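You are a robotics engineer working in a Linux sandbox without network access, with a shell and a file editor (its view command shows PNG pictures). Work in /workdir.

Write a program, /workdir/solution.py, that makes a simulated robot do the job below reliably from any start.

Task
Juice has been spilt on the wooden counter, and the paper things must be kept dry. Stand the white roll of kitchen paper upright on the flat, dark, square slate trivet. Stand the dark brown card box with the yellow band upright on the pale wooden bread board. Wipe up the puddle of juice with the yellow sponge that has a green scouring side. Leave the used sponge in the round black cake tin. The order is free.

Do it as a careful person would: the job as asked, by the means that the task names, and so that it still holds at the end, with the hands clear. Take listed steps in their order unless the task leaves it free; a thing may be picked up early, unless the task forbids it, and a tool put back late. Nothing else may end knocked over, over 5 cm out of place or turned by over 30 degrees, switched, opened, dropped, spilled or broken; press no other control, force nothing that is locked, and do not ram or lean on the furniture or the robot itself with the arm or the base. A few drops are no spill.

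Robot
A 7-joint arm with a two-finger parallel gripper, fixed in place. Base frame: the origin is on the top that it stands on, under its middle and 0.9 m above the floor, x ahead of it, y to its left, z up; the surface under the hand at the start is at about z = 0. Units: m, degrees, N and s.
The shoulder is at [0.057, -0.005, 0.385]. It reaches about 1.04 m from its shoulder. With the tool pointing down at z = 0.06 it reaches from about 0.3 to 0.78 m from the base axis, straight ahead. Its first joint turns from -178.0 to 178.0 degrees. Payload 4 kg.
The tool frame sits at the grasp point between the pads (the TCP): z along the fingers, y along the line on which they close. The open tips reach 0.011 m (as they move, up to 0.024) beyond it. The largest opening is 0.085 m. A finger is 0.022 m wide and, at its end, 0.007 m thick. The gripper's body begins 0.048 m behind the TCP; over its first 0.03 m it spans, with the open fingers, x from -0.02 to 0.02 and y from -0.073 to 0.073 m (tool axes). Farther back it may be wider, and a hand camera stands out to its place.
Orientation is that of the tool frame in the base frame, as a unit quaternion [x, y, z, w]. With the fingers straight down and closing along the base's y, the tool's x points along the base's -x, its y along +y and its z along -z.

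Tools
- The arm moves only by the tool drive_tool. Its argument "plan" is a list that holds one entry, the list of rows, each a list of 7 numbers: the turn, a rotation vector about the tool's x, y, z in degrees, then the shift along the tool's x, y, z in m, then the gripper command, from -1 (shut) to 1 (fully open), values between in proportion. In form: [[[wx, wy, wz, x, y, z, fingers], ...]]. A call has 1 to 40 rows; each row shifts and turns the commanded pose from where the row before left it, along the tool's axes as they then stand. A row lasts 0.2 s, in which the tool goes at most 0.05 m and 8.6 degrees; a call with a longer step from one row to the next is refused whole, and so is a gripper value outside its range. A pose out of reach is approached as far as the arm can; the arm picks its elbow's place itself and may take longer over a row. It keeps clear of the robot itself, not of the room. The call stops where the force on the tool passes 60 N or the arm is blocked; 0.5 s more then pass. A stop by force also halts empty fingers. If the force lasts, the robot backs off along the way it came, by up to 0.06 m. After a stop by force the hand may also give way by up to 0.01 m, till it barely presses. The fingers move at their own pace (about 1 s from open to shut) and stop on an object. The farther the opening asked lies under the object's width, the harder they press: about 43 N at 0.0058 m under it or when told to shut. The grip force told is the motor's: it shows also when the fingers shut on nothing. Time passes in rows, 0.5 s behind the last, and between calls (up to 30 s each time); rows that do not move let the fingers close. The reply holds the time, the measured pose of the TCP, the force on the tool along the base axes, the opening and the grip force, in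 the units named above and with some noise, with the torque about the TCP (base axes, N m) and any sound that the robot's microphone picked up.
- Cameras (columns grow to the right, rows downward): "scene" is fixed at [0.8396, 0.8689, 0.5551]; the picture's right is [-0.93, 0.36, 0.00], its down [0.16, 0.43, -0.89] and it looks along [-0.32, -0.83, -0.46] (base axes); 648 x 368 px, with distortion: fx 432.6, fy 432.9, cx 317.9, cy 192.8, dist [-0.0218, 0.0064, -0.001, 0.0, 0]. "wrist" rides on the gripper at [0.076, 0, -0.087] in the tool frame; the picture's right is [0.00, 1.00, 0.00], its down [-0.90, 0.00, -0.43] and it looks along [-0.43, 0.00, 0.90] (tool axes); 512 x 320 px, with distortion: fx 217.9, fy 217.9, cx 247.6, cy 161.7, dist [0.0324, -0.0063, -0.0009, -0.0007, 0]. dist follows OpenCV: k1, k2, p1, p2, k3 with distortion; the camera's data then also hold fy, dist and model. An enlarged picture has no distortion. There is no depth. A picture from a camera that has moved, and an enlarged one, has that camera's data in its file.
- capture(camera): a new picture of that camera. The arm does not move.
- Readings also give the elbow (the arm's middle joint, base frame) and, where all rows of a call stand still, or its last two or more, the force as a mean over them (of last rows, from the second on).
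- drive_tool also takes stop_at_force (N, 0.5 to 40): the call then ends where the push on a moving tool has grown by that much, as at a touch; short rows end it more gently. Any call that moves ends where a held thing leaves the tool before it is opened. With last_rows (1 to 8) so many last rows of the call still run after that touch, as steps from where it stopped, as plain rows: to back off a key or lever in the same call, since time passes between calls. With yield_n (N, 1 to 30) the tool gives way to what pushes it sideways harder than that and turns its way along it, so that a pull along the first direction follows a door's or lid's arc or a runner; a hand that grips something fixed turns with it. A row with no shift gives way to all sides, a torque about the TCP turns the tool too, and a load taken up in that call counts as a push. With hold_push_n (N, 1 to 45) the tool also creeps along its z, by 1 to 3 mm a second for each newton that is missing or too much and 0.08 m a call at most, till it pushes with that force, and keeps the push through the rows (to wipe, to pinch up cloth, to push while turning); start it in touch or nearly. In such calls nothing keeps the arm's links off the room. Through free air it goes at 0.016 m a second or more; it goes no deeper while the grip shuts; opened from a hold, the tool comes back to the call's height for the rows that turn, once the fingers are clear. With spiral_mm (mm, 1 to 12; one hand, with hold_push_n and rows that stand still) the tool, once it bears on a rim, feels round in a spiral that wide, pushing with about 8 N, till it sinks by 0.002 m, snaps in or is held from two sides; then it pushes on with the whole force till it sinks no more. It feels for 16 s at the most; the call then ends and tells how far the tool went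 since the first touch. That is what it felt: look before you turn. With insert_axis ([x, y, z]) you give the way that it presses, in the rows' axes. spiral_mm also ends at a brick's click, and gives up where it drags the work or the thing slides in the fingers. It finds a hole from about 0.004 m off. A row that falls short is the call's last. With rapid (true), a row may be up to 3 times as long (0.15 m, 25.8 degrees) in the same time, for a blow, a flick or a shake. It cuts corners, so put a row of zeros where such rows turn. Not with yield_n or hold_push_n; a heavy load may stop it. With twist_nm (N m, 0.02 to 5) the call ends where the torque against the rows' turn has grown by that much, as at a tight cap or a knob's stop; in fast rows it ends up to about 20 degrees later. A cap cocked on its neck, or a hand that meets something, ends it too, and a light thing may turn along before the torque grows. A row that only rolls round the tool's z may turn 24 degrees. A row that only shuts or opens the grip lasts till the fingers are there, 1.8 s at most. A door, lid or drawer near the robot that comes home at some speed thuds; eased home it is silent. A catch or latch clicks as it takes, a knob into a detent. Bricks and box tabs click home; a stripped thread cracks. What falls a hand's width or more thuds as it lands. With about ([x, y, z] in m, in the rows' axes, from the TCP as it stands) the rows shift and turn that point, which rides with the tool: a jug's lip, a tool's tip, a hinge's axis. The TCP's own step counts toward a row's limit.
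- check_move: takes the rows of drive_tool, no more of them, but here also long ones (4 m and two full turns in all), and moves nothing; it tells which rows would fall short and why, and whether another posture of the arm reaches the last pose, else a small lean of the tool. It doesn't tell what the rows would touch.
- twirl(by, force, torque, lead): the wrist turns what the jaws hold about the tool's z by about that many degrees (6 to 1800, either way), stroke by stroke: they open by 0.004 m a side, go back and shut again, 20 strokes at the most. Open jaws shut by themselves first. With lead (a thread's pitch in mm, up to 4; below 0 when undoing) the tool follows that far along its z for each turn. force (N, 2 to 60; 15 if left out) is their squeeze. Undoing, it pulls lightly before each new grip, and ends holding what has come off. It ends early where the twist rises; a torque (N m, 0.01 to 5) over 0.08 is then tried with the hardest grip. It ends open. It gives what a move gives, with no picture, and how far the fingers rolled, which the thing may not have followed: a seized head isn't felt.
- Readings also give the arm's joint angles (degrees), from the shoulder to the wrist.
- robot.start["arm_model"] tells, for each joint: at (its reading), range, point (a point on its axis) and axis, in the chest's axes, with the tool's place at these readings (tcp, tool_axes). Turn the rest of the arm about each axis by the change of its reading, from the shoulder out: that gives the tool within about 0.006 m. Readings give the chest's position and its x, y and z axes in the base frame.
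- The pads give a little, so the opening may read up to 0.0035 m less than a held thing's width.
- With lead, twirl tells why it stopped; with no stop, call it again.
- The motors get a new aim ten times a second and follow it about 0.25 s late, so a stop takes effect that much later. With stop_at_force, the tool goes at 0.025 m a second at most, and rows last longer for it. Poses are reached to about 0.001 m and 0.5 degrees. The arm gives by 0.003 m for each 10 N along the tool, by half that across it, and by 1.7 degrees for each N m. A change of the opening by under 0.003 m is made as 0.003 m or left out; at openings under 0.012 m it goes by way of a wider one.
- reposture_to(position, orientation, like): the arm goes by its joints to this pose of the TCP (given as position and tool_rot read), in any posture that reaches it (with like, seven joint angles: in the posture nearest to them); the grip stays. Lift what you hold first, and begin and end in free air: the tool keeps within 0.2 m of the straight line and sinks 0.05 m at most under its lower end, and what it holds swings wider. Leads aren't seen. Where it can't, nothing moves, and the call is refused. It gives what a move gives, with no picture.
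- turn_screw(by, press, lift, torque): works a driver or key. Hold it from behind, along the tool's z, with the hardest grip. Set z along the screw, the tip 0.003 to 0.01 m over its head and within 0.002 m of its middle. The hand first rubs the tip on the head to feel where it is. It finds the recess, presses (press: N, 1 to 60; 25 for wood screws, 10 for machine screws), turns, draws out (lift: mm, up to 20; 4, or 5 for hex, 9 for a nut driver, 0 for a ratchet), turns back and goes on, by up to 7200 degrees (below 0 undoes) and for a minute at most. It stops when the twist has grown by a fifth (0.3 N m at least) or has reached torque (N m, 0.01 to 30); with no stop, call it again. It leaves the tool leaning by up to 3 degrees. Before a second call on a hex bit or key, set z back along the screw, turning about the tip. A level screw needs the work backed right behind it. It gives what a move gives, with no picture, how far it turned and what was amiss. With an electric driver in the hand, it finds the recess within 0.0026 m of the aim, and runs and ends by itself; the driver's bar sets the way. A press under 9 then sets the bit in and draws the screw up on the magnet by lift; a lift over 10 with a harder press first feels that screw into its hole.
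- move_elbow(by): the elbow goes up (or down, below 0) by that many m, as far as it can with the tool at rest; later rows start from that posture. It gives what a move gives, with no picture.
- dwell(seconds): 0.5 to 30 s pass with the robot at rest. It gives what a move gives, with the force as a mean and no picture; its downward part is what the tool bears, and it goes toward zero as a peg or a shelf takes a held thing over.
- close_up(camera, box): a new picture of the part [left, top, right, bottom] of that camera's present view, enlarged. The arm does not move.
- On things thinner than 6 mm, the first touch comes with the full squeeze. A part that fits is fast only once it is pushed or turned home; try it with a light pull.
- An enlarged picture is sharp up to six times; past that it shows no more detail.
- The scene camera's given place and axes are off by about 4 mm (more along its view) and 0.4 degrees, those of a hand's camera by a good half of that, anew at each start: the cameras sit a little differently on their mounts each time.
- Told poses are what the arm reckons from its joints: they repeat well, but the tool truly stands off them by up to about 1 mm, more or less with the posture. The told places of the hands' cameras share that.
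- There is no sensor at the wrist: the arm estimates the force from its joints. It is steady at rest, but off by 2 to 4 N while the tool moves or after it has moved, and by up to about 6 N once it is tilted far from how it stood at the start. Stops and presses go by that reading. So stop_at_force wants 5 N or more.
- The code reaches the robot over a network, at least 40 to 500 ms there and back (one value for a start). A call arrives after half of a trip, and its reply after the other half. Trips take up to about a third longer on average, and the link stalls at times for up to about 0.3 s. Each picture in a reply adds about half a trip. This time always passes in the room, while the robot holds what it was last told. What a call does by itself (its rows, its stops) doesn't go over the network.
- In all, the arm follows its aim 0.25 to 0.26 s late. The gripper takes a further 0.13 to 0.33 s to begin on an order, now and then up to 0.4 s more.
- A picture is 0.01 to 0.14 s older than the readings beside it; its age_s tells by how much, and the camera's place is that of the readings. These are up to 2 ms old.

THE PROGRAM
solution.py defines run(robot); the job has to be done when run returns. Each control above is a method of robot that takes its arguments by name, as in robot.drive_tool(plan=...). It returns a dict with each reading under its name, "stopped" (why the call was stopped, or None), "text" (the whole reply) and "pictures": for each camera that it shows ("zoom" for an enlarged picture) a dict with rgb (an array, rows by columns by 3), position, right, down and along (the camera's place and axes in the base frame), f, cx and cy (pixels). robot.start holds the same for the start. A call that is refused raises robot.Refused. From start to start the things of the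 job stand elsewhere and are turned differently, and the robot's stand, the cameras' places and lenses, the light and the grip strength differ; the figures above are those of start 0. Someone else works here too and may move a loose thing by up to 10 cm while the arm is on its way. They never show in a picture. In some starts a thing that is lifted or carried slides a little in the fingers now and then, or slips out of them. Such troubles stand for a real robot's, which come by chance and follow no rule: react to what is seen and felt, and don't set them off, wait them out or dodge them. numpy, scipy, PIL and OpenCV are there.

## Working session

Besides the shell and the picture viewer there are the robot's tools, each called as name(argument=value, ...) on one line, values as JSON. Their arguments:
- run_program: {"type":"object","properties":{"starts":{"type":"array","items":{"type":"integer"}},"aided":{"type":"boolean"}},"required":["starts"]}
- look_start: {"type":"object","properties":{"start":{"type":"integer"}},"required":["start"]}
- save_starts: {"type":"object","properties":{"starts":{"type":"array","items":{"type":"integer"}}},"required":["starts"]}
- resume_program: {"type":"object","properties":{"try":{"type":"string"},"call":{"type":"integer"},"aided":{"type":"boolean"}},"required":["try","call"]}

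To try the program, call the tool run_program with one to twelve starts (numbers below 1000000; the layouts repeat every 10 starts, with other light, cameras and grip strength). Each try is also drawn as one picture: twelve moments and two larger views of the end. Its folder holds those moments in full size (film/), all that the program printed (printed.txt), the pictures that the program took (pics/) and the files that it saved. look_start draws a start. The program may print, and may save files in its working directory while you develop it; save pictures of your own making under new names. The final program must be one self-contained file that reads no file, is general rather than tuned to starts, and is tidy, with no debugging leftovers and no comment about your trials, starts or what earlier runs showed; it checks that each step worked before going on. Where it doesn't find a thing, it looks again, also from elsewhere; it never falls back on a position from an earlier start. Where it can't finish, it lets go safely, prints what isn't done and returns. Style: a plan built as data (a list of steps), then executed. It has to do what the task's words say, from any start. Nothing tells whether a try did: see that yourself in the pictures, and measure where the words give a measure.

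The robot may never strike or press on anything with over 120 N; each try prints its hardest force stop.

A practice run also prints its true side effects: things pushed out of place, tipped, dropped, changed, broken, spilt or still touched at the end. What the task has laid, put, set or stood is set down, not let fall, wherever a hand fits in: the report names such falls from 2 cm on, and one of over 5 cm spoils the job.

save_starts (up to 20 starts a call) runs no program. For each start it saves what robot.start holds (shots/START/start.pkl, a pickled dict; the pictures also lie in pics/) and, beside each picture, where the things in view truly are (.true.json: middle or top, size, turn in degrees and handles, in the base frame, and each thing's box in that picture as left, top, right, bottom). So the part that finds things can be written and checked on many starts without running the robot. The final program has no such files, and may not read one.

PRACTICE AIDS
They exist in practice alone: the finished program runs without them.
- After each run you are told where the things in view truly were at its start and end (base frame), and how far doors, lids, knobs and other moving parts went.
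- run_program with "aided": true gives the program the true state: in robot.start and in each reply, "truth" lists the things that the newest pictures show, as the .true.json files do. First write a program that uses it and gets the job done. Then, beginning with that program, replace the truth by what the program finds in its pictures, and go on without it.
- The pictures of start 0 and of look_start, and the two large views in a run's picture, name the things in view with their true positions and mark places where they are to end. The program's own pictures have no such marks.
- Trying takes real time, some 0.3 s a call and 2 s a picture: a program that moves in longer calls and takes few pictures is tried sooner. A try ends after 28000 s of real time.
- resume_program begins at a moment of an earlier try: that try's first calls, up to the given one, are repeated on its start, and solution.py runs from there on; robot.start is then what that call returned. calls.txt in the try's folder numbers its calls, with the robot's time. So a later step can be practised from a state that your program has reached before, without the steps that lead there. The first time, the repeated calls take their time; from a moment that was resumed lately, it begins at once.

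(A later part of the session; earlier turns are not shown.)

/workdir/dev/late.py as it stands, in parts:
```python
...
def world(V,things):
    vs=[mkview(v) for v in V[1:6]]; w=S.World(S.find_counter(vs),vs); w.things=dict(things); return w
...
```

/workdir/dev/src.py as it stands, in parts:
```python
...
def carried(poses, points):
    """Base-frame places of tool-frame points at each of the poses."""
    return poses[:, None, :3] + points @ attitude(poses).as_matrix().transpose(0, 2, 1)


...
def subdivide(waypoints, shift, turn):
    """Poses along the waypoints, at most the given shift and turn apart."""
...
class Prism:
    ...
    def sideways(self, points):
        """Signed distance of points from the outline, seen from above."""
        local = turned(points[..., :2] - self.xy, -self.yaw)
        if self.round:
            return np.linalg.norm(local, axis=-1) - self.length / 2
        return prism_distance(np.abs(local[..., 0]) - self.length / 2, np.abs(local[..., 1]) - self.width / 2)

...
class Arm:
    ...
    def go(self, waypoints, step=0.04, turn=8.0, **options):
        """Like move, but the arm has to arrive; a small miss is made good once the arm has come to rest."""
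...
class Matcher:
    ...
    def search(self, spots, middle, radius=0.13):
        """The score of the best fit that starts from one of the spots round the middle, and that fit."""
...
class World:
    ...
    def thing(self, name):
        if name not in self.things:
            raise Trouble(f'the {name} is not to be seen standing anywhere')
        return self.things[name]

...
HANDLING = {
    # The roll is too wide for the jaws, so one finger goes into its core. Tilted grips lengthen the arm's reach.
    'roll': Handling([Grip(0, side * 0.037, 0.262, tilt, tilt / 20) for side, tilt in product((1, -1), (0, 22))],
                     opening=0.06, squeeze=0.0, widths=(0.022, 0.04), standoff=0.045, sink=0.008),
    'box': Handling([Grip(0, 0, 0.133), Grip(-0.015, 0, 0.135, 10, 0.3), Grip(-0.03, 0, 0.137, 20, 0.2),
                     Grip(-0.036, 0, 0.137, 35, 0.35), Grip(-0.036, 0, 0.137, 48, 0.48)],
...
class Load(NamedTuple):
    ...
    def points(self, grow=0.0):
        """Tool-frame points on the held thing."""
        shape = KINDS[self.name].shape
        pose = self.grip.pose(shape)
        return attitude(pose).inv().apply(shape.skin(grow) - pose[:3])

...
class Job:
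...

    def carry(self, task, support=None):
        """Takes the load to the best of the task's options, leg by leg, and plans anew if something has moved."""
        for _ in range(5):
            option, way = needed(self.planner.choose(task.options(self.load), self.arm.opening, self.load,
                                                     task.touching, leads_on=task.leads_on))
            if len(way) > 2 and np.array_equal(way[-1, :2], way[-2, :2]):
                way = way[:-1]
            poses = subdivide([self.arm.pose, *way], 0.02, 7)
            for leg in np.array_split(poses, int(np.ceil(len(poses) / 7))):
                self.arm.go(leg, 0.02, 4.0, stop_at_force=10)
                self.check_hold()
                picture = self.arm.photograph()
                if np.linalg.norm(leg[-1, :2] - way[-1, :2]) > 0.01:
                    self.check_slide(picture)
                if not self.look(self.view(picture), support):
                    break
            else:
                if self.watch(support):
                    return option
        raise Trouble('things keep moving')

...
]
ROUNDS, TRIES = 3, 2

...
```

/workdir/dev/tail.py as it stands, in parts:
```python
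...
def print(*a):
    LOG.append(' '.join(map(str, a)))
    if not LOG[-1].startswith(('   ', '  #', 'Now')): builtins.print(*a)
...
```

```bash
cd /workdir && sed -n 1,395p solution.py
```

```text
"""Stand the paper things in dry places, wipe up the juice and leave the sponge in the cake tin.

Units are metres and degrees. A pose of the tool is (x, y, z, yaw, tilt): at tilt 0 the fingers
point down, the hand camera is on the side that yaw points to and the fingers close across it;
a positive tilt swings the fingertips toward that side.
"""
from contextlib import suppress
from dataclasses import dataclass, replace
from functools import lru_cache
from itertools import compress, product
from typing import Callable, NamedTuple

import cv2
import numpy as np
from scipy import ndimage
from scipy.spatial import cKDTree
from scipy.spatial.transform import Rotation


class Trouble(Exception):
    """Something did not go as planned."""


class NoWay(Trouble):
    """No clear and reachable way was found; nothing has moved."""


class Lost(Trouble):
    """A thing is not where it was last seen."""


def attempt(action, *arguments):
    """Runs an action and tells whether it went without trouble."""
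    try:
        action(*arguments)
    except Trouble as trouble:
        print(f'  Trouble: {trouble}')
        return False
    return True


# ---------------------------------------------------------------- geometry

ARM_AXIS = np.array([0.06, 0.0])


def heading(yaw):
    return np.stack([np.cos(np.radians(yaw)), np.sin(np.radians(yaw))], axis=-1)


def bearing(vectors):
    return np.degrees(np.arctan2(vectors[..., 1], vectors[..., 0]))


def turned(vectors, yaw):
    cos, sin = np.cos(np.radians(yaw)), np.sin(np.radians(yaw))
    x, y = vectors[..., 0], vectors[..., 1]
    return np.stack([cos * x - sin * y, sin * x + cos * y], axis=-1)


def at_height(points, z):
    return np.concatenate([points, np.broadcast_to(z, points.shape[:-1])[..., None]], axis=-1)


def wrapped(angle, period=360.0):
    return (angle + period / 2) % period - period / 2


def nearest_angle(angle, reference, period=360.0):
    return reference + wrapped(angle - reference, period)


def grid(*axes):
    return np.stack(np.meshgrid(*axes, indexing='ij'), axis=-1)


def attitude(poses):
    yaw, tilt = poses[..., 3], poses[..., 4]
    return Rotation.from_euler('ZYX', np.stack([yaw, -tilt, np.full_like(yaw, 180.0)], -1), degrees=True)


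def carried(poses, points):
    """Base-frame places of tool-frame points at each of the poses."""
    return poses[:, None, :3] + points @ attitude(poses).as_matrix().transpose(0, 2, 1)


def raised(pose, by):
    return pose + [0, 0, by, 0, 0]


def swung(pose, by):
    """The pose turned about the arm's axis."""
    return np.r_[ARM_AXIS + turned(pose[:2] - ARM_AXIS, by), pose[2], pose[3] + by, pose[4]]


def subdivide(waypoints, shift, turn):
    """Poses along the waypoints, at most the given shift and turn apart."""
    poses = [waypoints[0]]
    for a, b in zip(waypoints, waypoints[1:]):
        count = max(np.linalg.norm(b[:3] - a[:3]) / shift, np.linalg.norm(b[3:] - a[3:]) / turn)
        poses.extend(np.linspace(a, b, int(np.ceil(count - 1e-6)) + 1)[1:])
    return np.array(poses)


def prism_distance(sideways, upward):
    """Signed distance to a prism, from the signed distances to its outline and to its span of heights."""
    outside = np.hypot(np.maximum(sideways, 0), np.maximum(upward, 0))
    return outside + np.minimum(np.maximum(sideways, upward), 0)


@dataclass(frozen=True)
class Prism:
    """An upright block, cylinder or tub; x, y, z is the middle of its foot and its length lies along yaw."""
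    length: float
    width: float
    height: float
    round: bool = False
    hollow: bool = False
    x: float = 0.0
    y: float = 0.0
    z: float = 0.0
    yaw: float = 0.0

    @property
    def xy(self):
        return np.array([self.x, self.y])

    @property
    def top(self):
        return self.z + self.height

    @property
    def floor(self):
        """The height at which another thing stands on or in this one."""
        return self.z + 0.004 if self.hollow else self.top

    @property
    def symmetry(self):
        """The least turn after which a block looks the same."""
        return 90.0 if self.length == self.width else 180.0

    def at(self, xy, yaw, z=None):
        return replace(self, x=xy[0], y=xy[1], yaw=yaw, z=self.z if z is None else z)

    def shift_from(self, other):
        """How far its rim lies from that of the same prism in another place."""
        turn = 0.0 if self.round else wrapped(self.yaw - other.yaw, self.symmetry)
        return np.linalg.norm(self.xy - other.xy) + abs(np.radians(turn)) * self.length / 2

    def outline(self, count):
        """Points round the outline and their outward normals, in the prism's own axes."""
        if self.round:
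            normals = heading(np.arange(count) * 360.0 / count)
            return normals * self.length / 2, normals
        points, normals = [], []
        for side, (depth, span) in enumerate([(self.length, self.width), (self.width, self.length)] * 2):
            share = max(3, round(count / 2 * span / (self.length + self.width)))
            along = ((np.arange(share) + 0.5) / share - 0.5) * span
            points.append(turned(np.c_[np.full(share, depth / 2), along], 90 * side))
            normals.append(np.tile(heading(90 * side), (share, 1)))
        return np.vstack(points), np.vstack(normals)

    def skin(self, grow=0.0):
        """Base-frame points round the foot and round the top, corners included."""
        points, normals = self.outline(20)
        points = points + grow * normals
        if not self.round:
            corners = grid([-1, 1], [-1, 1]).reshape(-1, 2) * [self.length / 2 + grow, self.width / 2 + grow]
            points = np.vstack([points, corners])
        points = self.xy + turned(points, self.yaw)
        return np.vstack([at_height(points, self.z), at_height(points, self.top)])

    def sideways(self, points):
        """Signed distance of points from the outline, seen from above."""
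        local = turned(points[..., :2] - self.xy, -self.yaw)
        if self.round:
            return np.linalg.norm(local, axis=-1) - self.length / 2
        return prism_distance(np.abs(local[..., 0]) - self.length / 2, np.abs(local[..., 1]) - self.width / 2)

    def distance(self, points):
        sideways, z = self.sideways(points), points[..., 2]
        return prism_distance(np.abs(sideways) if self.hollow else sideways, np.maximum(self.z - z, z - self.top))


@dataclass(frozen=True)
class Counter:
    """The counter runs along a wall; normal points from the wall into the room."""
    normal: np.ndarray
    wall: float
    DEPTH = 0.535

    def from_wall(self, points):
        return points[..., :2] @ self.normal - self.wall

    def point(self, along, out):
        """The place that lies so far along the counter from the arm's axis and so far out from the wall."""
        forward = turned(self.normal, -90 * np.sign(self.normal[1]))
        outward = out - self.from_wall(ARM_AXIS)
        return ARM_AXIS + np.multiply.outer(along, forward) + np.multiply.outer(outward, self.normal)

    def cells(self, size):
        along, out = np.arange(-0.05, 1.3, size), np.arange(0, self.DEPTH, size)
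        return self.point(*np.meshgrid(along, out, indexing='ij'))


# ---------------------------------------------------------------- the robot

SHOULDER = np.array([0.06, 0.0, 0.385])
WRIST_REACH = (0.262, 0.725)
UPPER_ARM, FOREARM, HAND = 0.4208, 0.3143, 0.3095
EASY_JOINTS = np.radians([[-110, 110], [2, 120], [-45, 45], [12, 142], [-65, 65], [-112, 112], [-165, 165]])
JOINT_SLACK = np.radians([3, 3, 20, 3, 20, 3, 3])
FULL_OPENING = 0.085
LINK_RADIUS = 0.055
STAND = (Prism(0.212, 0.348, 0.10, x=0.016, y=0.039),
         Prism(0.18, 0.18, 0.06, round=True, x=0.06),
         Prism(0.11, 0.11, 0.44, round=True, x=0.06),
         Prism(0.07, 0.07, 1.2, round=True, x=-0.055, y=0.168))


def hand_balls(opening):
    """Balls (x, y, z, radius) in the tool frame that cover the fingers, the gripper and its cameras."""
    half = opening / 2
    side = np.array([[0, half + 0.003, 0.008, 0.012], [0, half + 0.004, -0.012, 0.012],
                     [0, half + 0.012, -0.035, 0.018], [0, 0.6 * half + 0.025, -0.062, 0.024],
                     [0.06, 0.02, -0.16, 0.03]])
    middle = [[0, 0, -0.085, 0.04], [0, 0, -0.12, 0.042], [0, 0, -0.16, 0.047], [0, 0, -0.21, 0.047],
              [0, 0, -0.26, 0.05], [0, 0, -0.31, 0.06], [0.076, 0, -0.097, 0.026], [0.05, 0, -0.12, 0.025]]
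    return np.vstack([side, side * [1, -1, 1, 1], middle])


def finger_hulls(opening):
    """Tool-frame corners of convex pieces that cover what the hand camera sees of the gripper."""
    half = opening / 2
    tip = 0.027 - 0.17 * opening
    pad = grid([-0.013, 0.013], [half - 0.003, half + 0.01], [tip - 0.042, tip]).reshape(-1, 3)
    link = np.vstack([grid([-0.016, 0.016], [half - 0.003, half + 0.026], [tip - 0.036]).reshape(-1, 3),
                      grid([-0.022, 0.022], [0.01, 0.075], [-0.062]).reshape(-1, 3)])
    palm = grid([-0.03, 0.03], [-0.04, 0.04], [-0.052]).reshape(-1, 3)
    return [pad, link, pad * [1, -1, 1], link * [1, -1, 1], palm]


def shoulder_to_wrist(poses):
    tilt = np.radians(poses[..., 4:])
    backward = np.concatenate([-heading(poses[..., 3]) * np.sin(tilt), np.cos(tilt)], axis=-1)
    return poses[..., :3] + HAND * backward - SHOULDER


def strain(poses):
    """How far each pose lies outside what the arm reaches with its upper arm leaning forward; 0 inside."""
    wrists = shoulder_to_wrist(poses)
    span = np.linalg.norm(wrists, axis=1)
    from_elbow = np.hypot(np.hypot(wrists[:, 0], wrists[:, 1]) - 0.045, np.minimum(wrists[:, 2] - UPPER_ARM, 0))
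    twist = np.abs(poses[:, 3] - bearing(wrists))
    excesses = [WRIST_REACH[0] - span, span - WRIST_REACH[1], FOREARM - from_elbow, (twist - 158) / 500]
    return np.max(excesses, axis=0, initial=0.0)


class Arm:
    """Drives the robot and foresees what its joints will do."""

    def __init__(self, robot):
        self.robot, self.state = robot, robot.start
        model = self.state['arm_model']
        chest, axes = np.array(self.state['chest position']), np.array(self.state['chest axes'])
        self.zero = np.radians(model['at'])
        self.points, self.axes = chest + np.array(model['point']) @ axes, np.array(model['axis']) @ axes
        self.tcp, self.tool_axes = chest + np.array(model['tcp']) @ axes, (np.array(model['tool_axes']) @ axes).T
        self.aim = FULL_OPENING
        self.yaw = 0.0

    @property
    def joints(self):
        return np.radians(self.state['joint angles'])

    @property
    def opening(self):
        return self.state['opening']

    @property
    def pose(self):
        yaw, pitch, _ = Rotation.from_quat(self.state['tool_rot']).as_euler('ZYX', degrees=True)
        return np.r_[self.state['position'], nearest_angle(yaw, self.yaw), -pitch]

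    def forward(self, joints):
        """Points on the joints, their axes, and the tool's place and axes."""
        rotation, shift, points, axes = np.eye(3), np.zeros(3), [], []
        turns = Rotation.from_rotvec(self.axes * (joints - self.zero)[:, None]).as_matrix()
        for turn, point, axis in zip(turns, self.points, self.axes):
            points.append(rotation @ point + shift)
            axes.append(rotation @ axis)
            shift, rotation = shift + rotation @ (point - turn @ point), rotation @ turn
        return np.array(points), np.array(axes), rotation @ self.tcp + shift, rotation @ self.tool_axes

    def inverse(self, joints, pose):
        """The joint angles for a pose, by damped least squares from the given ones, or None."""
        wanted = attitude(pose).as_matrix()
        for _ in range(40):
            points, axes, tcp, tool_axes = self.forward(joints)
            error = np.r_[pose[:3] - tcp, 0.3 * Rotation.from_matrix(wanted @ tool_axes.T).as_rotvec()]
            if np.abs(error).max() < 5e-4:
                return joints
            jacobian = np.vstack([np.cross(axes, tcp - points).T, 0.3 * axes.T])
            joints = joints + jacobian.T @ np.linalg.solve(jacobian @ jacobian.T + 4e-4 * np.eye(6), error)
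        return None

    def rehearse(self, joints, poses):
        """The last joint angles and points on the links as the tool follows the poses; None, None if that is hard."""
        low = np.minimum(EASY_JOINTS[:, 0], joints - JOINT_SLACK)
        high = np.maximum(EASY_JOINTS[:, 1], joints + JOINT_SLACK)
        links = []
        for pose in poses:
            following = self.inverse(joints, pose)
            if following is None or np.any((following < low) | (following > high) | (np.abs(following - joints) > 0.3)):
                return None, None
            joints = following
            points = self.forward(joints)[0]
            links += [np.linspace(points[2], points[3], 4), np.linspace(points[3], points[5], 6)]
        return joints, np.vstack(links)

    def paced(self, poses, turn):
        """The poses, with more put between them where a joint would turn by more than so many degrees in a row."""
        joints, paced = self.joints, [poses[0]]
        for pose in poses[1:]:
            following = self.inverse(joints, pose)
            following = joints if following is None else following
            count = np.clip(np.ceil(np.degrees(np.abs(following - joints)[:6].max()) / turn), 1, 6)
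            paced.extend(np.linspace(paced[-1], pose, int(count) + 1)[1:])
            joints = following
        return np.array(paced)

    def call(self, control, **arguments):
        try:
            return control(**arguments)
        except self.robot.Refused as refusal:
            raise Trouble(f'the robot refused: {refusal}') from refusal

    def drive(self, rows, **options):
        for first in range(0, len(rows), 40):
            self.state = self.call(self.robot.drive_tool, plan=[rows[first:first + 40]], **options)
            if self.state['stopped']:
                break
        return self.state['stopped']

    def move(self, waypoints, step=0.04, turn=8.0, **options):
        """Follows the waypoints; returns why the arm stopped on the way, or None."""
        poses = self.paced(subdivide([self.pose, *waypoints], step, turn), 0.75 * turn)
        frames = [Rotation.from_quat(self.state['tool_rot']), *map(attitude, poses[1:])]
        rows = [np.r_[(old.inv() * new).as_rotvec(degrees=True), old.inv().apply(shift), self.fingers()].tolist()
                for old, new, shift in zip(frames, frames[1:], np.diff(poses[:, :3], axis=0))]
        stopped = self.drive(rows, **options)
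        self.yaw = bearing(self.pose[:2] - ARM_AXIS) + np.degrees(self.joints[6]) if stopped else poses[-1, 3]
        return stopped

    def go(self, waypoints, step=0.04, turn=8.0, **options):
        """Like move, but the arm has to arrive; a small miss is made good once the arm has come to rest."""
        def miss():
            return np.linalg.norm(self.pose[:3] - waypoints[-1][:3])

        stopped = self.move(waypoints, step, turn, **options)
        if not stopped and 0.004 < miss() < 0.03:
            self.grip(self.aim)
            stopped = self.move(waypoints[-1:], 0.005, turn, **options)
        if stopped or miss() > 0.008:
            raise Trouble(f'the hand did not arrive: {stopped or "out of reach"}')

    def fingers(self):
        return 2 * self.aim / FULL_OPENING - 1

    def grip(self, opening):
        self.aim = opening
        self.drive([[0, 0, 0, 0, 0, 0, self.fingers()]] * 2)

    def upright(self, pose):
        """The joint angles for a pose with the elbow up and the arm in one upright plane, or None."""
        azimuth = bearing(pose[:2] - ARM_AXIS)
        return self.inverse(np.radians([azimuth, 15, 0, 85, 0, 80, pose[3] - azimuth]), pose)

    def straighten(self, pose):
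        """Goes to a pose in free air in the upright posture."""
        like = self.upright(pose)
        if like is None:
            raise NoWay('no upright posture reaches that pose')
        self.state = self.call(self.robot.reposture_to, position=pose[:3].tolist(),
                               orientation=attitude(pose).as_quat().tolist(), like=np.degrees(like).tolist())
        self.yaw = pose[3]
        if self.state['stopped']:
            raise Trouble(f'the arm did not take up its posture: {self.state["stopped"]}')

    def photograph(self, camera='wrist'):
        return self.call(self.robot.capture, camera=camera)['pictures'][camera]


# ---------------------------------------------------------------- seeing
```

```bash
cd /workdir && ls runs/016_start59 runs/023_start38; grep -n "debug(" dev/src.py | cut -c1-200; echo; cat runs/016_start59/log.txt | cut -c1-190 | head -80
```

```text
runs/016_start59:
calls.txt
film
film.png
log.txt
pics
printed.txt
solution.py
survey.pkl

runs/023_start38:
calls.txt
film
film.png
log.txt
pics
printed.txt
solution.py
survey.pkl
671:            debug('locate', name, score, found, matcher.expected)
676:            debug('locate', name, *elsewhere, matcher.expected)
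688:        debug('locate', name + '?', score, found, share)
693:            debug('locate', name + '?!', score, last, share)
697:            debug('locate', name + '??', other_score, other, share)
708:        debug('locate', name + '@', score, seen, matcher.expected)
711:            debug('watch', found.shift_from(last))
724:        debug('sag', sags[np.argmax(scores)], (np.array(scores) * 100).round().astype(int))
748:        debug('juice', excess, wet)
940:            debug('choose', len(rated), option.cost, option.poses[-1], option.grip, None if found is None else found[0])
1286:        debug('touch', self.arm.pose)
1339:            debug('wiped', arm.pose, arm.state['contact_force'])
1410:def debug(*what):

  #1 drive t=1 [0.4243, 0.1597, 0.4603] [-13.4, 17.7, -51.0, 82.2, 13.5, 86.4, 142.9] F [0.7, -0.1, 0.3] op 0.0851 0.1  
  #2 picture 0 []
  #3 repos t=7 [0.4239, 0.1601, 0.46] [23.0, 11.7, -0.7, 83.2, 0.1, 85.3, 64.6] F [-0.3, -0.3, 0.0] op 0.0851 0.0  
  #4 drive t=9 [0.4298, -0.006, 0.4505] [-4.2, 8.8, 11.2, 90.8, -16.6, 84.2, 105.4] F [-0.5, -0.6, -0.2] op 0.0851 0.1  
  #5 picture 1 []
  #6 drive t=12 [0.42, -0.1597, 0.4304] [-11.3, 11.6, 15.8, 89.2, -2.9, 79.7, 117.2] F [0.5, -0.2, 0.5] op 0.0851 0.0  
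  #7 picture 2 []
  #8 drive t=16 [0.6101, -0.1598, 0.4214] [-9.8, 37.8, 15.7, 50.3, -9.6, 92.7, 112.1] F [-0.2, -0.3, 0.4] op 0.0851 0.1  
  #9 picture 3 []
  #10 drive t=20 [0.641, -0.0001, 0.4298] [-2.9, 40.3, 9.5, 44.9, -18.0, 97.2, 97.9] F [-0.6, -0.9, 0.6] op 0.0851 0.1  
  #11 picture 4 []
  #12 drive t=23 [0.7995, 0.0605, 0.3997] [16.2, 39.1, 27.1, 64.5, -31.2, 47.5, 24.9] F [-0.5, -0.6, 0.0] op 0.0851 0.1  
  #13 picture 5 []
    locate roll 1.00 (0.85) [ 0.628 -0.038  0.     0.   ]
    locate box 0.70 (0.85) [  0.518  -0.246   0.    121.729]
    locate tin 0.96 (0.85) [ 0.332 -0.125  0.     0.   ]
    locate sponge 1.00 (0.85) [  0.397   0.161   0.    147.65 ]
    locate board 1.00 (0.85) [0.967 0.105 0.    0.306]
    locate trivet 1.00 (0.85) [ 0.667 -0.22   0.     0.   ]
Now: stand the kitchen roll on the trivet
  #14 drive t=33 [0.7994, 0.0601, 0.3999] [16.1, 39.0, 27.0, 64.6, -31.2, 47.5, 25.0] F [-0.6, -0.7, 0.0] op 0.0552 0.0  
    choose 43 0.10494687522477911 [ 0.591 -0.038  0.296 90.     0.   ] Grip(along=0, across=0.037, up=0.262, tilt=0.0, cost=np.float64(0.05787222861363241)) [[ 0.799  0.06   0.4    9.95  34.
    choose 184 0.05787222861363241 [ 0.63  -0.217  0.315 85.078  0.   ] Grip(along=0, across=0.037, up=0.262, tilt=0.0, cost=0.0) [[ 0.591 -0.038  0.296 90.     0.   ] [ 0.61  -0.128  0.295 
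  #15 drive t=38 [0.592, -0.0375, 0.3416] [3.5, 33.4, 13.8, 72.9, -7.9, 74.7, 100.3] F [0.5, -0.8, 0.6] op 0.0552 0.0  
  #16 picture 6 []
    locate roll? 1.00 (0.89) [ 0.628 -0.038  0.     0.   ]
    locate box? 0.88 (0.44) [  0.519  -0.249   0.    126.213]
    locate tin? 0.92 (1.00) [ 0.331 -0.125  0.     0.   ]
    locate board? 1.00 (0.34) [0.968 0.103 0.    0.038]
  #17 drive t=40 [0.5903, -0.0396, 0.3065] [3.2, 34.8, 13.2, 77.1, -8.0, 69.0, 100.7] F [0.1, -1.6, 0.0] op 0.0552 0.0  
  #18 drive t=42 [0.5912, -0.0382, 0.262] [3.3, 37.4, 12.6, 81.1, -8.2, 62.3, 100.2] F [-0.6, -0.7, 0.6] op 0.0552 0.0  
  #19 drive t=44 [0.5913, -0.0383, 0.2629] [3.3, 37.3, 12.6, 81.1, -8.2, 62.4, 100.2] F [-0.1, -0.1, 2.7] op 0.0304 35.3  
  #20 drive t=46 [0.5897, -0.0384, 0.2951] [3.0, 35.1, 12.3, 78.6, -7.5, 67.0, 100.2] F [0.7, 0.0, -1.8] op 0.0304 34.3  
    choose 184 0.05787222861363241 [ 0.63  -0.217  0.315 85.078  0.   ] Grip(along=0, across=0.037, up=0.262, tilt=0.0, cost=np.float64(0.05787222861363241)) [[ 0.59  -0.038  0.295 90.162 -0
  #21 drive t=51 [0.6099, -0.1285, 0.2937] [-6.6, 39.8, 13.3, 70.3, -9.5, 70.9, 107.8] F [-0.1, 0.1, -0.9] op 0.0304 34.3  
  #22 picture 7 []
    locate box? 0.50 (0.38) [  0.512  -0.252   0.    131.395]
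    locate tin? 0.98 (0.69) [ 0.337 -0.125  0.     0.   ]
  #23 drive t=56 [0.6297, -0.2158, 0.2948] [-14.1, 46.3, 15.4, 57.6, -11.2, 77.4, 112.3] F [-0.4, -0.4, -0.9] op 0.0299 34.2  
  #24 picture 8 []
    locate box? 0.77 (0.94) [  0.518  -0.246   0.    121.729]
    locate box?? 0.78 (0.94) [  0.518  -0.246   0.    121.495]
    locate tin? 1.00 (0.50) [ 0.338 -0.126  0.     0.   ]
    locate trivet? 0.98 (0.47) [ 0.668 -0.221  0.    -0.539]
  #25 drive t=60 [0.6308, -0.216, 0.2711] [-14.1, 47.4, 14.9, 59.8, -11.1, 74.0, 112.3] F [-0.3, -0.1, 0.7] op 0.0299 34.5 stopped in row 9: the force on the tool changed by as much as was a
    touch [ 0.631 -0.216  0.271 84.894 -0.324]
  #26 drive t=61 [0.6301, -0.216, 0.2709] [-14.1, 47.3, 14.9, 60.0, -11.0, 73.8, 112.4] F [0.3, -0.2, 0.1] op 0.0405 0.1  
  #27 drive t=63 [0.6312, -0.2162, 0.2636] [-14.1, 47.8, 14.7, 60.4, -11.1, 73.0, 112.3] F [0.9, -0.9, 1.1] op 0.0557 0.1  
  #28 drive t=64 [0.6312, -0.2163, 0.2637] [-14.1, 47.8, 14.7, 60.4, -11.1, 73.0, 112.3] F [0.9, -1.0, 1.1] op 0.0557 0.1  
  #29 drive t=66 [0.6303, -0.2163, 0.3158] [-14.6, 45.6, 14.6, 55.0, -10.2, 80.4, 111.5] F [-0.4, -0.6, -0.7] op 0.0557 0.0  
    choose 5 0.0 [ 0.43 -0.01  0.45 90.   15.  ] None [[ 0.63  -0.216  0.336 84.894 -0.324] [ 0.53  -0.113  0.393 87.447  7.338] [ 0.43  -0.01   0.45  90.    15.   ] [ 0.43  -0.01   0.45  90
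  #30 drive t=69 [0.4298, -0.0089, 0.4498] [-6.3, 9.5, 8.9, 90.0, -15.9, 85.0, 107.2] F [0.2, -1.0, 0.6] op 0.0557 0.0  
  #31 drive t=71 [0.4302, -0.0094, 0.4497] [-6.4, 9.6, 8.9, 89.9, -16.0, 85.0, 107.3] F [0.2, -1.0, 0.7] op 0.0851 0.1  
  #32 picture 9 []
    choose 4 10.0 [ 0.42 -0.16  0.43 90.    0.  ] None [[ 0.43  -0.009  0.45  89.989 15.034] [ 0.425 -0.085  0.44  89.995  7.517] [ 0.42  -0.16   0.43  90.     0.   ] [ 0.42  -0.16   0.43  9
  #33 drive t=74 [0.4198, -0.1592, 0.4306] [-13.1, 11.4, 13.6, 89.3, -2.7, 79.6, 117.0] F [1.1, -0.7, 0.6] op 0.0851 0.0  
  #34 repos t=77 [0.4205, -0.1602, 0.4298] [-23.8, 11.7, 0.5, 88.9, -0.1, 79.4, 114.2] F [0.5, -0.9, 0.4] op 0.0851 0.1  
  #35 picture 10 []
    choose 3 20.0 [ 0.61 -0.16  0.42 90.    0.  ] None [[ 0.42  -0.16   0.43  90.     0.   ] [ 0.515 -0.16   0.425 90.     0.   ] [ 0.61  -0.16   0.42  90.     0.   ] [ 0.61  -0.16   0.42  9
  #36 drive t=80 [0.6093, -0.16, 0.4202] [-16.6, 37.9, -0.6, 49.7, 0.5, 92.5, 106.1] F [0.6, -0.5, 0.4] op 0.0851 0.0  
  #37 picture 11 []
    choose 2 30.0 [ 0.64  0.    0.43 90.   12.  ] None [[ 0.609 -0.16   0.42  90.     0.   ] [ 0.625 -0.08   0.425 90.     6.   ] [ 0.64   0.     0.43  90.    12.   ] [ 0.64   0.     0.43  9
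  #38 drive t=82 [0.6397, 0.0005, 0.4294] [-8.7, 39.9, -6.0, 45.8, -8.1, 95.0, 93.5] F [0.1, -1.1, 1.1] op 0.0851 0.0  
  #39 picture 12 []
    choose 1 40.0 [ 0.8   0.06  0.4  10.   35.  ] None [[ 0.64   0.001  0.429 90.1   12.009] [ 0.72   0.03   0.415 50.05  23.505] [ 0.8    0.06   0.4   10.    35.   ] [ 0.8    0.06   0.4   1
  #40 drive t=86 [0.8006, 0.059, 0.4006] [8.8, 37.9, 12.2, 64.0, -17.8, 44.8, 17.3] F [0.5, -0.2, 1.1] op 0.0851 0.0  
  #41 repos t=88 [0.8, 0.0605, 0.4002] [2.2, 37.9, -1.3, 63.8, -4.7, 43.6, 9.4] F [0.0, -0.3, -0.2] op 0.0851 0.0  
  #42 picture 13 []
    locate roll 0.77 (1.00) [ 0.666 -0.219  0.008  0.   ]
    locate box 0.71 (1.00) [  0.518  -0.247   0.    120.797]
    locate tin 0.94 (1.00) [ 0.331 -0.126  0.     0.   ]
    locate sponge 1.00 (1.00) [  0.397   0.161   0.    147.65 ]
    locate board 1.00 (1.00) [0.966 0.105 0.    0.267]
    locate trivet 0.99 (0.75) [ 0.666 -0.22   0.     0.   ]
Now: stand the box on the bread board
  #43 drive t=92 [0.8, 0.0604, 0.3999] [2.2, 37.9, -1.2, 63.8, -4.8, 43.6, 9.5] F [0.0, -0.2, -0.4] op 0.0752 0.1  
    choose 3 0.7146662752815133 [  0.499  -0.216   0.171 -59.203  35.   ] Grip(along=-0.036, across=0, up=0.137, tilt=35, cost=np.float64(0.4334226145697278)) [[  0.8     0.06    0.4     9.9
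    choose 200 0.08342261456972781 [ 0.931  0.1    0.216  6.577 35.   ] Grip(along=-0.036, across=0, up=0.137, tilt=35, cost=0.35) None
    choose 200 0.18371335816052936 [ 0.921  0.1    0.216  6.577 35.   ] Grip(along=-0.036, across=0, up=0.137, tilt=35, cost=0.35) None
    choose 200 0.186025258649465 [ 0.931  0.09   0.216  6.577 35.   ] Grip(along=-0.036, across=0, up=0.137, tilt=35, cost=0.35) None
```

```bash
cd /workdir && cat > dev/slides.py <<'EOF'
import glob, re, os
for d in sorted(glob.glob('runs/0*_start*')):
    if int(d[5:8]) < 13 or not os.path.exists(d+'/log.txt'): continue
    lines = open(d+'/log.txt').read().splitlines()
    out=[]; cur=None; step=''
    for l in lines:
        if l.startswith('Now:'): step=l
        m = re.search(r'#(\d+) drive t=(\d+) \[(.*?)\] \[(.*?)\] F \[(.*?)\] op ([\d.]+) ([\d.]+)', l)
        if m:
            op, gf = float(m[6]), float(m[7]); pos=eval('['+m[3]+']'); j=eval('['+m[4]+']')
            if 'box' in step and gf > 5 and cur is None:
                tilt = 180 - (j[1] + (180-j[3]) - j[5]) 
                cur = dict(t=int(m[2]), op=op, gf=gf, z=pos[2], tilt=round(180-j[1]-j[3]-j[5]+0), sags=[], slid=False, ops=[])
            if cur is not None:
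                if gf < 1:
                    cur['dur']=int(m[2])-cur['t']; out.append(cur); cur=None
                else: cur['ops'].append(op)
        if cur is not None:
            s = re.match(r'\s+sag (\S+)', l)
            if s: cur['sags'].append(round(float(s[1])*1000))
            if 'slid' in l or 'not properly' in l or 'left' in l or 'held thing' in l: cur['slid']=True
    for c in out:
        print(d[5:], 'tilt',c['tilt'],'z',c['z'],'op',c['op'],min(c['ops']),'gf',c['gf'],'t',c['t'],'dur',c['dur'],'SLID' if c['slid'] else '', c['sags'])
EOF
python dev/slides.py | grep -v "^02[4678]"
```

```text
013_start1 tilt -12 z 0.1344 op 0.0448 0.0441 gf 31.7 t 92 dur 16  []
013_start5 tilt 0 z 0.1319 op 0.044 0.044 gf 27.9 t 113 dur 15  []
013_start5 tilt 35 z 0.1346 op 0.0464 0.044 gf 27.0 t 171 dur 20  []
013_start7 tilt 0 z 0.1314 op 0.0444 0.0444 gf 28.4 t 91 dur 14  []
013_start7 tilt 48 z 0.135 op 0.0451 0.0449 gf 28.0 t 144 dur 19  []
013_start8 tilt -2 z 0.1327 op 0.0441 0.0441 gf 23.3 t 97 dur 12  []
013_start8 tilt 48 z 0.1342 op 0.0449 0.0449 gf 23.2 t 150 dur 18  []
013_start9 tilt -5 z 0.1322 op 0.0439 0.0439 gf 40.4 t 102 dur 20  []
014_start10 tilt -19 z 0.1377 op 0.0448 0.0448 gf 22.3 t 87 dur 36  [2, 4, 4, 4, 4, 4]
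014_start13 tilt 0 z 0.1335 op 0.0441 0.0441 gf 34.7 t 109 dur 17  [4, 6, 12]
014_start13 tilt 35 z 0.1378 op 0.0441 0.0441 gf 34.5 t 162 dur 28  [6, 6, 8, 8, 14]
014_start14 tilt -24 z 0.1368 op 0.0451 0.0451 gf 26.9 t 95 dur 36  [4, 4, 4, 4, 4, 4, 2]
014_start16 tilt -15 z 0.1374 op 0.0447 0.0447 gf 34.3 t 97 dur 36  [2, 4, 4, 4, 2, 2]
014_start17 tilt 0 z 0.133 op 0.044 0.044 gf 27.8 t 101 dur 25  [8, 8, 6, 10]
014_start17 tilt 47 z 0.137 op 0.0444 0.044 gf 28.0 t 163 dur 30  [4, 6, 4, 6, 4]
014_start18 tilt -3 z 0.1342 op 0.044 0.044 gf 38.8 t 104 dur 19  [10, 10, 8]
014_start18 tilt 48 z 0.1376 op 0.044 0.044 gf 39.2 t 166 dur 27  [6, 8, 6, 8]
014_start2 tilt -27 z 0.1375 op 0.0439 0.0439 gf 39.0 t 100 dur 37  [6, 4, 6, 4, 6, 4]
014_start9 tilt -5 z 0.1339 op 0.0445 0.0445 gf 39.1 t 114 dur 19  [0, 2, 8, 6]
014_start9 tilt 35 z 0.1359 op 0.0456 0.0439 gf 39.7 t 171 dur 6 SLID [4, 28]
014_start9 tilt 35 z 0.1369 op 0.0449 0.0439 gf 39.1 t 220 dur 30  [4, 4, 4, 4, 4]
015_start40 tilt -18 z 0.137 op 0.0451 0.0451 gf 27.3 t 94 dur 37  [2, 0, 4, 2, 2, 2]
015_start41 tilt -12 z 0.1373 op 0.0464 0.0456 gf 27.4 t 142 dur 31  [2, 0, 2, 0, 2]
015_start42 tilt -26 z 0.1372 op 0.0444 0.0444 gf 20.8 t 96 dur 34  [6, 12, 8, 10, 8, 8]
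015_start43 tilt 0 z 0.1343 op 0.044 0.044 gf 33.8 t 112 dur 18  [4, 4, 4]
015_start43 tilt 35 z 0.1372 op 0.044 0.044 gf 33.6 t 172 dur 12 SLID [4, 4, 38]
015_start43 tilt 35 z 0.1368 op 0.044 0.044 gf 34.9 t 231 dur 28  [4, 4, 4, 2]
015_start44 tilt -24 z 0.1368 op 0.0452 0.0449 gf 29.9 t 88 dur 34  [8, 8, 8, 8, 8, 8, 6]
015_start45 tilt 0 z 0.1351 op 0.0439 0.0439 gf 24.5 t 103 dur 19  [6, 4, 6, 6]
015_start45 tilt 35 z 0.1379 op 0.0439 0.0439 gf 24.9 t 162 dur 32  [6, 6, -6, 4, 6]
015_start46 tilt -13 z 0.1372 op 0.0451 0.0444 gf 39.5 t 105 dur 39  [8, 8, 8, 8, 8, 10]
015_start47 tilt 0 z 0.1328 op 0.0441 0.0441 gf 42.0 t 101 dur 25  [6, 6, 6, 6]
015_start47 tilt 48 z 0.1373 op 0.0437 0.0437 gf 41.2 t 164 dur 31  [4, 6, 4, 6, 6]
015_start48 tilt -3 z 0.1338 op 0.0444 0.0441 gf 28.0 t 90 dur 6 SLID [2, 38]
015_start48 tilt -2 z 0.1329 op 0.0444 0.0441 gf 28.7 t 133 dur 14  [0, 2, 0]
015_start48 tilt 48 z 0.1367 op 0.0441 0.0441 gf 28.2 t 185 dur 24  [0, -2, 2, 0]
015_start49 tilt -5 z 0.1347 op 0.0444 0.0444 gf 26.5 t 106 dur 19  [-4, 4, -4, 6]
015_start49 tilt 35 z 0.1377 op 0.0452 0.0448 gf 27.3 t 164 dur 30  [6, 6, 4, 6, 6]
016_start50 tilt -19 z 0.1368 op 0.0445 0.044 gf 36.4 t 97 dur 36  [2, 2, 4, 4, 2, 4]
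016_start51 tilt -12 z 0.1372 op 0.044 0.044 gf 33.1 t 111 dur 35  [0, -2, 0, 0, -2]
016_start52 tilt -29 z 0.1372 op 0.0439 0.0439 gf 40.4 t 97 dur 43  [6, 6, 10, 10, 10, 8, 10]
016_start53 tilt 0 z 0.134 op 0.044 0.044 gf 26.7 t 110 dur 18  [6, 6, 10]
016_start53 tilt 35 z 0.1369 op 0.0445 0.044 gf 26.5 t 168 dur 28  [6, 6, 6, 6, 6]
016_start54 tilt -25 z 0.1374 op 0.0449 0.0449 gf 21.3 t 100 dur 37  [2, 2, 2, 2, 2, 2, 2]
016_start55 tilt 14 z 0.1381 op 0.0448 0.0448 gf 22.3 t 99 dur 16  [4, 8]
016_start55 tilt 35 z 0.1375 op 0.0444 0.0444 gf 22.2 t 151 dur 30  [4, 4, 2, 2, 4]
016_start56 tilt -14 z 0.1373 op 0.0447 0.0447 gf 28.2 t 97 dur 35  [4, 4, 4, 4, 4, 4]
016_start57 tilt -32 z 0.1374 op 0.0447 0.0444 gf 21.9 t 88 dur 46  [6, 6, 8, 6, 6, 8, 6]
016_start58 tilt 0 z 0.1341 op 0.0445 0.0445 gf 19.5 t 109 dur 18  [4, 4, 2]
016_start58 tilt 35 z 0.1367 op 0.0451 0.0448 gf 19.2 t 168 dur 35  [4, 4, 2, 4, 4]
016_start59 tilt -5 z 0.1332 op 0.0439 0.0439 gf 33.7 t 108 dur 21  [2, 0, 10, 2]
016_start59 tilt 35 z 0.1378 op 0.0439 0.0439 gf 33.7 t 168 dur 13 SLID [6, 6, 46]
016_start59 tilt 36 z 0.1382 op 0.0439 0.0439 gf 32.9 t 224 dur 7 SLID [6, 40]
016_start59 tilt 35 z 0.1374 op 0.0439 0.0439 gf 33.8 t 383 dur 28  [6, 8, 6, 8]
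017_start20 tilt -18 z 0.1373 op 0.0443 0.0436 gf 38.8 t 151 dur 36  [2, 4, 4, 4, 4, 4]
017_start20 tilt 18 z 0.1511 op 0.0436 0.0432 gf 39.9 t 222 dur 11  [4, 6]
017_start21 tilt -2 z 0.1335 op 0.0444 0.0444 gf 20.5 t 164 dur 17  [8, 6, 8, 6]
017_start21 tilt 35 z 0.137 op 0.0444 0.0444 gf 20.5 t 219 dur 30  [8, 8, 8, 8, 8]
017_start22 tilt -10 z 0.1375 op 0.0443 0.0443 gf 41.3 t 138 dur 34  [8, 8, 8, 6, 6, 6]
017_start27 tilt -5 z 0.1335 op 0.0441 0.0441 gf 25.5 t 167 dur 26  [4, 4, 4, 0]
017_start27 tilt 48 z 0.1373 op 0.0441 0.0441 gf 24.9 t 232 dur 29  [6, 4, 4, 6, 4]
017_start29 tilt -5 z 0.1335 op 0.0441 0.0441 gf 36.5 t 154 dur 16  [-2, 2, 2, 4]
017_start29 tilt 35 z 0.1378 op 0.0448 0.0441 gf 35.9 t 204 dur 22 SLID [4, 6, 4, 42, 2]
017_start29 tilt 36 z 0.138 op 0.0448 0.0445 gf 37.4 t 260 dur 21  [4, 4, 4, 4]
023_start165 tilt 0 z 0.1332 op 0.0441 0.0437 gf 39.4 t 135 dur 20  [2, 0, 2, 0]
023_start165 tilt 35 z 0.1378 op 0.043 0.043 gf 38.0 t 193 dur 32  [4, 4, 4, 2, 4, 4]
023_start20 tilt -17 z 0.1371 op 0.0443 0.0432 gf 38.4 t 140 dur 70  [2, 2, 4, 4, 4, 4, 4, 4, 4, 4, 4]
023_start21 tilt -12 z 0.1373 op 0.0444 0.0444 gf 20.6 t 183 dur 31  [8, 8, 8, 8, 6, 6]
023_start27 tilt -32 z 0.1367 op 0.0445 0.0445 gf 25.1 t 166 dur 46  [4, 4, 4, 2, 2, 4, 4]
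023_start29 tilt -5 z 0.133 op 0.0441 0.0441 gf 37.1 t 122 dur 16  [-6, -2, 4, 2]
023_start29 tilt 35 z 0.1379 op 0.0441 0.0441 gf 35.8 t 170 dur 29  [4, 2, 2, 2, 4, 6]
023_start38 tilt -8 z 0.1328 op 0.044 0.044 gf 41.3 t 128 dur 5 SLID [0, 36]
023_start38 tilt -2 z 0.1334 op 0.044 0.044 gf 41.5 t 171 dur 15  [0, 0, 0]
023_start38 tilt 48 z 0.1374 op 0.044 0.044 gf 40.5 t 220 dur 19 SLID [0, 0, 0, 38]
023_start38 tilt 48 z 0.1373 op 0.044 0.044 gf 40.7 t 448 dur 19  [-2, 0, 0, 2]
```

```bash
cd /workdir && python - <<'EOF'
p='dev/src.py'
s=open(p).read()
old='''            poses = subdivide([self.arm.pose, *way], 0.02, 7)
            for leg in np.array_split(poses, int(np.ceil(len(poses) / 7))):
                self.arm.go(leg, 0.02, 4.0, stop_at_force=10)
'''
new='''            for leg in self.legs(subdivide([self.arm.pose, *way], 0.02, 7), support):
                self.arm.go(leg, 0.02, 4.0, stop_at_force=10)
'''
assert s.count(old)==1
s=s.replace(old,new)
old='''    def carry(self, task, support=None):
'''
new='''    def legs(self, poses, support):
        """Cuts a way into legs, with a short one across the support's edge, which a load that has slid would push."""
        stretches = [poses]
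        if support and HANDLING[self.load.name].deep:
            over = self.world.thing(support).sideways(carried(poses, self.load.points())).min(1) < 0.005
            if not over[:2].any():
                stretches = np.split(poses, over.argmax() + np.array([0, 2]))
        return [leg for part in stretches if len(part) for leg in np.array_split(part, int(np.ceil(len(part) / 7)))]

    def carry(self, task, support=None):
'''
assert s.count(old)==1
s=s.replace(old,new)
assert s.count('ROUNDS, TRIES = 3, 2')==1
s=s.replace('ROUNDS, TRIES = 3, 2','ROUNDS, TRIES = 5, 2')
open(p,'w').write(s)
EOF
cat dev/build.sh; sh dev/build.sh; python -c "import ast;ast.parse(open('/workdir/solution.py').read())"; grep -n "def thing" -A8 solution.py; awk 'length>120' dev/src.py | head; grep -n "INJECT\|inject" solution.py | head
```

```text
cd /workdir; cat dev/src.py dev/tail.py > solution.py; python -c "import solution"
641:    def thing(self, name):
642-        if name not in self.things:
643-            raise Trouble(f'the {name} is not to be seen standing anywhere')
644-        return self.things[name]
645-
646-    def foot_at(self, xy):
647-        """The height of what a thing at that place stands on."""
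648-        supports = [self.things[name] for name in SUPPORTS if name in self.things]
649-        return max([support.floor for support in supports if support.sideways(xy) < 0], default=0.0)
```

run_program(starts=[205,208,209,59,38,29])

```text
start 205: the program ran to its end; ended at 376 s after 183 calls; force stops 0; side effects: none; picture: runs/030_start205/film.png
truly, at the start (base frame, m): kitchen roll middle [0.595, 0.441, 0.135], turned -47.0 degrees; trivet middle [0.711, 0.32, 0.004], turned 144.0 degrees; chicory box middle [0.571, 0.156, 0.08], turned -13.0 degrees; bread board middle [0.606, 0.722, 0.007], turned -142.0 degrees; sponge middle [0.169, 0.236, 0.016]; cake tin middle [0.402, 0.055, 0.038], turned 126.0 degrees
truly, at the end (base frame, m): kitchen roll middle [0.696, 0.319, 0.143], turned -66.0 degrees; trivet middle [0.711, 0.32, 0.004], turned 144.0 degrees; chicory box middle [0.603, 0.722, 0.094], turned -127.0 degrees; bread board middle [0.606, 0.722, 0.007], turned -142.0 degrees; sponge middle [0.402, 0.056, 0.02]; cake tin middle [0.402, 0.055, 0.038], turned 126.0 degrees; toaster lever middle [0.834, 0.551, 0.125], slid to -0.0 (shut 0.0, open 0.076); toaster browning dial middle [0.757, 0.432, 0.038], turned to 100.0 degrees (shut 0.0, open 250.0); toaster middle [0.856, 0.574, 0.095], turned -45.0 degrees
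truly, parts that move: toaster lever slides from 0 (shut) to 76 (open) mm: -0 at the start, -0 to -0 on the way, -0 at the end; toaster browning dial turns from 0 (shut) to 250 (open) degrees: 100 at the start, 100 to 100 on the way, 100 at the end; toaster cancel button slides from 0 (shut) to 2 (open) mm: -0 at the start, -0 to -0 on the way, -0 at the end
  Trouble: there is no clear way within reach
All done.
cpu 30

start 208: the program ran to its end; ended at 323 s after 172 calls; force stops 0; side effects: none; picture: runs/030_start208/film.png
truly, at the start (base frame, m): kitchen roll middle [0.414, 0.44, 0.135], turned 137.0 degrees; trivet middle [0.559, 0.318, 0.004], turned -135.0 degrees; chicory box middle [0.245, 0.388, 0.08], turned -56.0 degrees; bread board middle [0.528, 0.797, 0.007], turned -139.0 degrees; sponge middle [0.079, 0.264, 0.016]; cake tin middle [0.403, 0.163, 0.038], turned -135.0 degrees; toaster browning dial middle [0.616, 0.432, 0.038], turned to 100.0 degrees (shut 0.0, open 250.0)
truly, at the end (base frame, m): kitchen roll middle [0.558, 0.316, 0.143], turned 141.0 degrees; trivet middle [0.559, 0.318, 0.004], turned -135.0 degrees; chicory box middle [0.519, 0.792, 0.094], turned -120.0 degrees; bread board middle [0.528, 0.797, 0.007], turned -139.0 degrees; cake tin middle [0.403, 0.163, 0.038], turned -135.0 degrees; toaster lever middle [0.693, 0.551, 0.125], slid to -0.0 (shut 0.0, open 0.076); toaster middle [0.715, 0.574, 0.095], turned -45.0 degrees; toaster browning dial middle [0.616, 0.432, 0.038], turned to 100.0 degrees (shut 0.0, open 250.0)
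truly, parts that move: toaster browning dial turns from 0 (shut) to 250 (open) degrees: 100 at the start, 100 to 100 on the way, 100 at the end; toaster lever slides from 0 (shut) to 76 (open) mm: -0 at the start, -0 to -0 on the way, -0 at the end; toaster cancel button slides from 0 (shut) to 2 (open) mm: -0 at the start, -0 to -0 on the way, -0 at the end
  Trouble: the hand did not arrive: stopped in row 15: the arm was blocked (arm near the robot's body); the commanded pose is now the measured one
All done.
cpu 28

start 209: the program ran to its end; ended at 303 s after 153 calls; force stops 0; side effects: none; picture: runs/030_start209/film.png
truly, at the start (base frame, m): kitchen roll middle [0.63, -0.037, 0.135], turned 6.0 degrees; trivet middle [0.67, -0.22, 0.004], turned 180.0 degrees; chicory box middle [0.52, -0.245, 0.08], turned 121.0 degrees; bread board middle [0.97, 0.104, 0.007], turned -180.0 degrees; sponge middle [0.399, 0.162, 0.016]; cake tin middle [0.333, -0.126, 0.038], turned 3.0 degrees
truly, at the end (base frame, m): kitchen roll middle [0.672, -0.215, 0.143], turned 6.0 degrees; trivet middle [0.67, -0.22, 0.004], turned -180.0 degrees; chicory box middle [0.961, 0.107, 0.094], turned 7.0 degrees; bread board middle [0.97, 0.104, 0.007], turned -180.0 degrees; cake tin middle [0.333, -0.126, 0.038], turned 3.0 degrees; toaster lever middle [0.93, -0.15, 0.125], slid to -0.0 (shut 0.0, open 0.076); toaster middle [0.961, -0.15, 0.095], turned -90.0 degrees
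truly, parts that move: toaster browning dial turns from 0 (shut) to 250 (open) degrees: 100 at the start, 100 to 100 on the way, 100 at the end; toaster cancel button slides from 0 (shut) to 2 (open) mm: -0 at the start, -0 to -0 on the way, -0 at the end; toaster lever slides from 0 (shut) to 76 (open) mm: -0 at the start, -0 to -0 on the way, -0 at the end
All done.
cpu 24

start 59: the program ran to its end; ended at 387 s after 178 calls; force stops 0; side effects: none; picture: runs/030_start59/film.png
truly, at the start (base frame, m): kitchen roll middle [0.63, -0.037, 0.135], turned 6.0 degrees; trivet middle [0.67, -0.22, 0.004], turned 180.0 degrees; chicory box middle [0.52, -0.245, 0.08], turned 121.0 degrees; bread board middle [0.97, 0.104, 0.007], turned -180.0 degrees; sponge middle [0.399, 0.162, 0.016]; cake tin middle [0.333, -0.126, 0.038], turned 2.0 degrees
truly, at the end (base frame, m): kitchen roll middle [0.666, -0.22, 0.143], turned 0.0 degrees; trivet middle [0.67, -0.22, 0.004], turned 180.0 degrees; chicory box middle [0.97, 0.106, 0.094], turned -173.0 degrees; bread board middle [0.97, 0.104, 0.007], turned -180.0 degrees; sponge middle [0.337, -0.12, 0.02]; cake tin middle [0.333, -0.126, 0.038], turned 2.0 degrees; toaster lever middle [0.93, -0.15, 0.125], slid to -0.0 (shut 0.0, open 0.076); toaster middle [0.961, -0.15, 0.095], turned -90.0 degrees
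truly, parts that move: toaster browning dial turns from 0 (shut) to 250 (open) degrees: 100 at the start, 100 to 100 on the way, 100 at the end; toaster cancel button slides from 0 (shut) to 2 (open) mm: -0 at the start, -0 to -0 on the way, -0 at the end; toaster lever slides from 0 (shut) to 76 (open) mm: -0 at the start, -0 to -0 on the way, -0 at the end
  Trouble: the box has slid in the fingers
All done.
cpu 28

start 38: the program ran to its end; ended at 287 s after 154 calls; force stops 0; side effects: none; picture: runs/030_start38/film.png
truly, at the start (base frame, m): kitchen roll middle [0.414, 0.44, 0.135], turned 137.0 degrees; trivet middle [0.559, 0.318, 0.004], turned -135.0 degrees; chicory box middle [0.245, 0.388, 0.08], turned -56.0 degrees; bread board middle [0.528, 0.797, 0.007], turned -139.0 degrees; sponge middle [0.079, 0.264, 0.016]; cake tin middle [0.403, 0.163, 0.038], turned -135.0 degrees; toaster browning dial middle [0.616, 0.432, 0.038], turned to 100.0 degrees (shut 0.0, open 250.0)
truly, at the end (base frame, m): kitchen roll middle [0.551, 0.312, 0.143], turned 137.0 degrees; trivet middle [0.559, 0.318, 0.004], turned -135.0 degrees; chicory box middle [0.525, 0.799, 0.094], turned -120.0 degrees; bread board middle [0.528, 0.797, 0.007], turned -139.0 degrees; sponge middle [0.402, 0.156, 0.02]; cake tin middle [0.403, 0.163, 0.038], turned -135.0 degrees; toaster lever middle [0.693, 0.551, 0.125], slid to -0.0 (shut 0.0, open 0.076); toaster middle [0.715, 0.574, 0.095], turned -45.0 degrees
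truly, parts that move: toaster browning dial turns from 0 (shut) to 250 (open) degrees: 100 at the start, 100 to 100 on the way, 100 at the end; toaster lever slides from 0 (shut) to 76 (open) mm: -0 at the start, -0 to -0 on the way, -0 at the end; toaster cancel button slides from 0 (shut) to 2 (open) mm: -0 at the start, -0 to -0 on the way, -0 at the end
All done.
cpu 26

start 29: the program ran to its end; ended at 280 s after 150 calls; force stops 0; side effects: none; picture: runs/030_start29/film.png
truly, at the start (base frame, m): kitchen roll middle [0.63, -0.037, 0.135], turned 6.0 degrees; trivet middle [0.67, -0.22, 0.004], turned 180.0 degrees; chicory box middle [0.52, -0.245, 0.08], turned 121.0 degrees; bread board middle [0.97, 0.104, 0.007], turned -180.0 degrees; sponge middle [0.399, 0.162, 0.016]; cake tin middle [0.333, -0.126, 0.038], turned 2.0 degrees; toaster browning dial middle [0.791, -0.18, 0.038], turned to 100.0 degrees (shut 0.0, open 250.0); toaster cancel button middle [0.794, -0.12, 0.038], slid to -0.0 (shut 0.0, open 0.002)
truly, at the end (base frame, m): kitchen roll middle [0.666, -0.214, 0.143], turned 4.0 degrees; trivet middle [0.67, -0.22, 0.004], turned 180.0 degrees; chicory box middle [0.965, 0.107, 0.094], turned 7.0 degrees; bread board middle [0.97, 0.104, 0.007], turned -180.0 degrees; sponge middle [0.335, -0.121, 0.02]; cake tin middle [0.333, -0.126, 0.038], turned 2.0 degrees; toaster lever middle [0.93, -0.15, 0.125], slid to -0.0 (shut 0.0, open 0.076); toaster middle [0.961, -0.15, 0.095], turned -90.0 degrees
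truly, parts that move: toaster browning dial turns from 0 (shut) to 250 (open) degrees: 100 at the start, 100 to 100 on the way, 100 at the end; toaster cancel button slides from 0 (shut) to 2 (open) mm: -0 at the start, -0 to -0 on the way, -0 at the end; toaster lever slides from 0 (shut) to 76 (open) mm: -0 at the start, -0 to -0 on the way, -0 at the end
All done.
cpu 23
```

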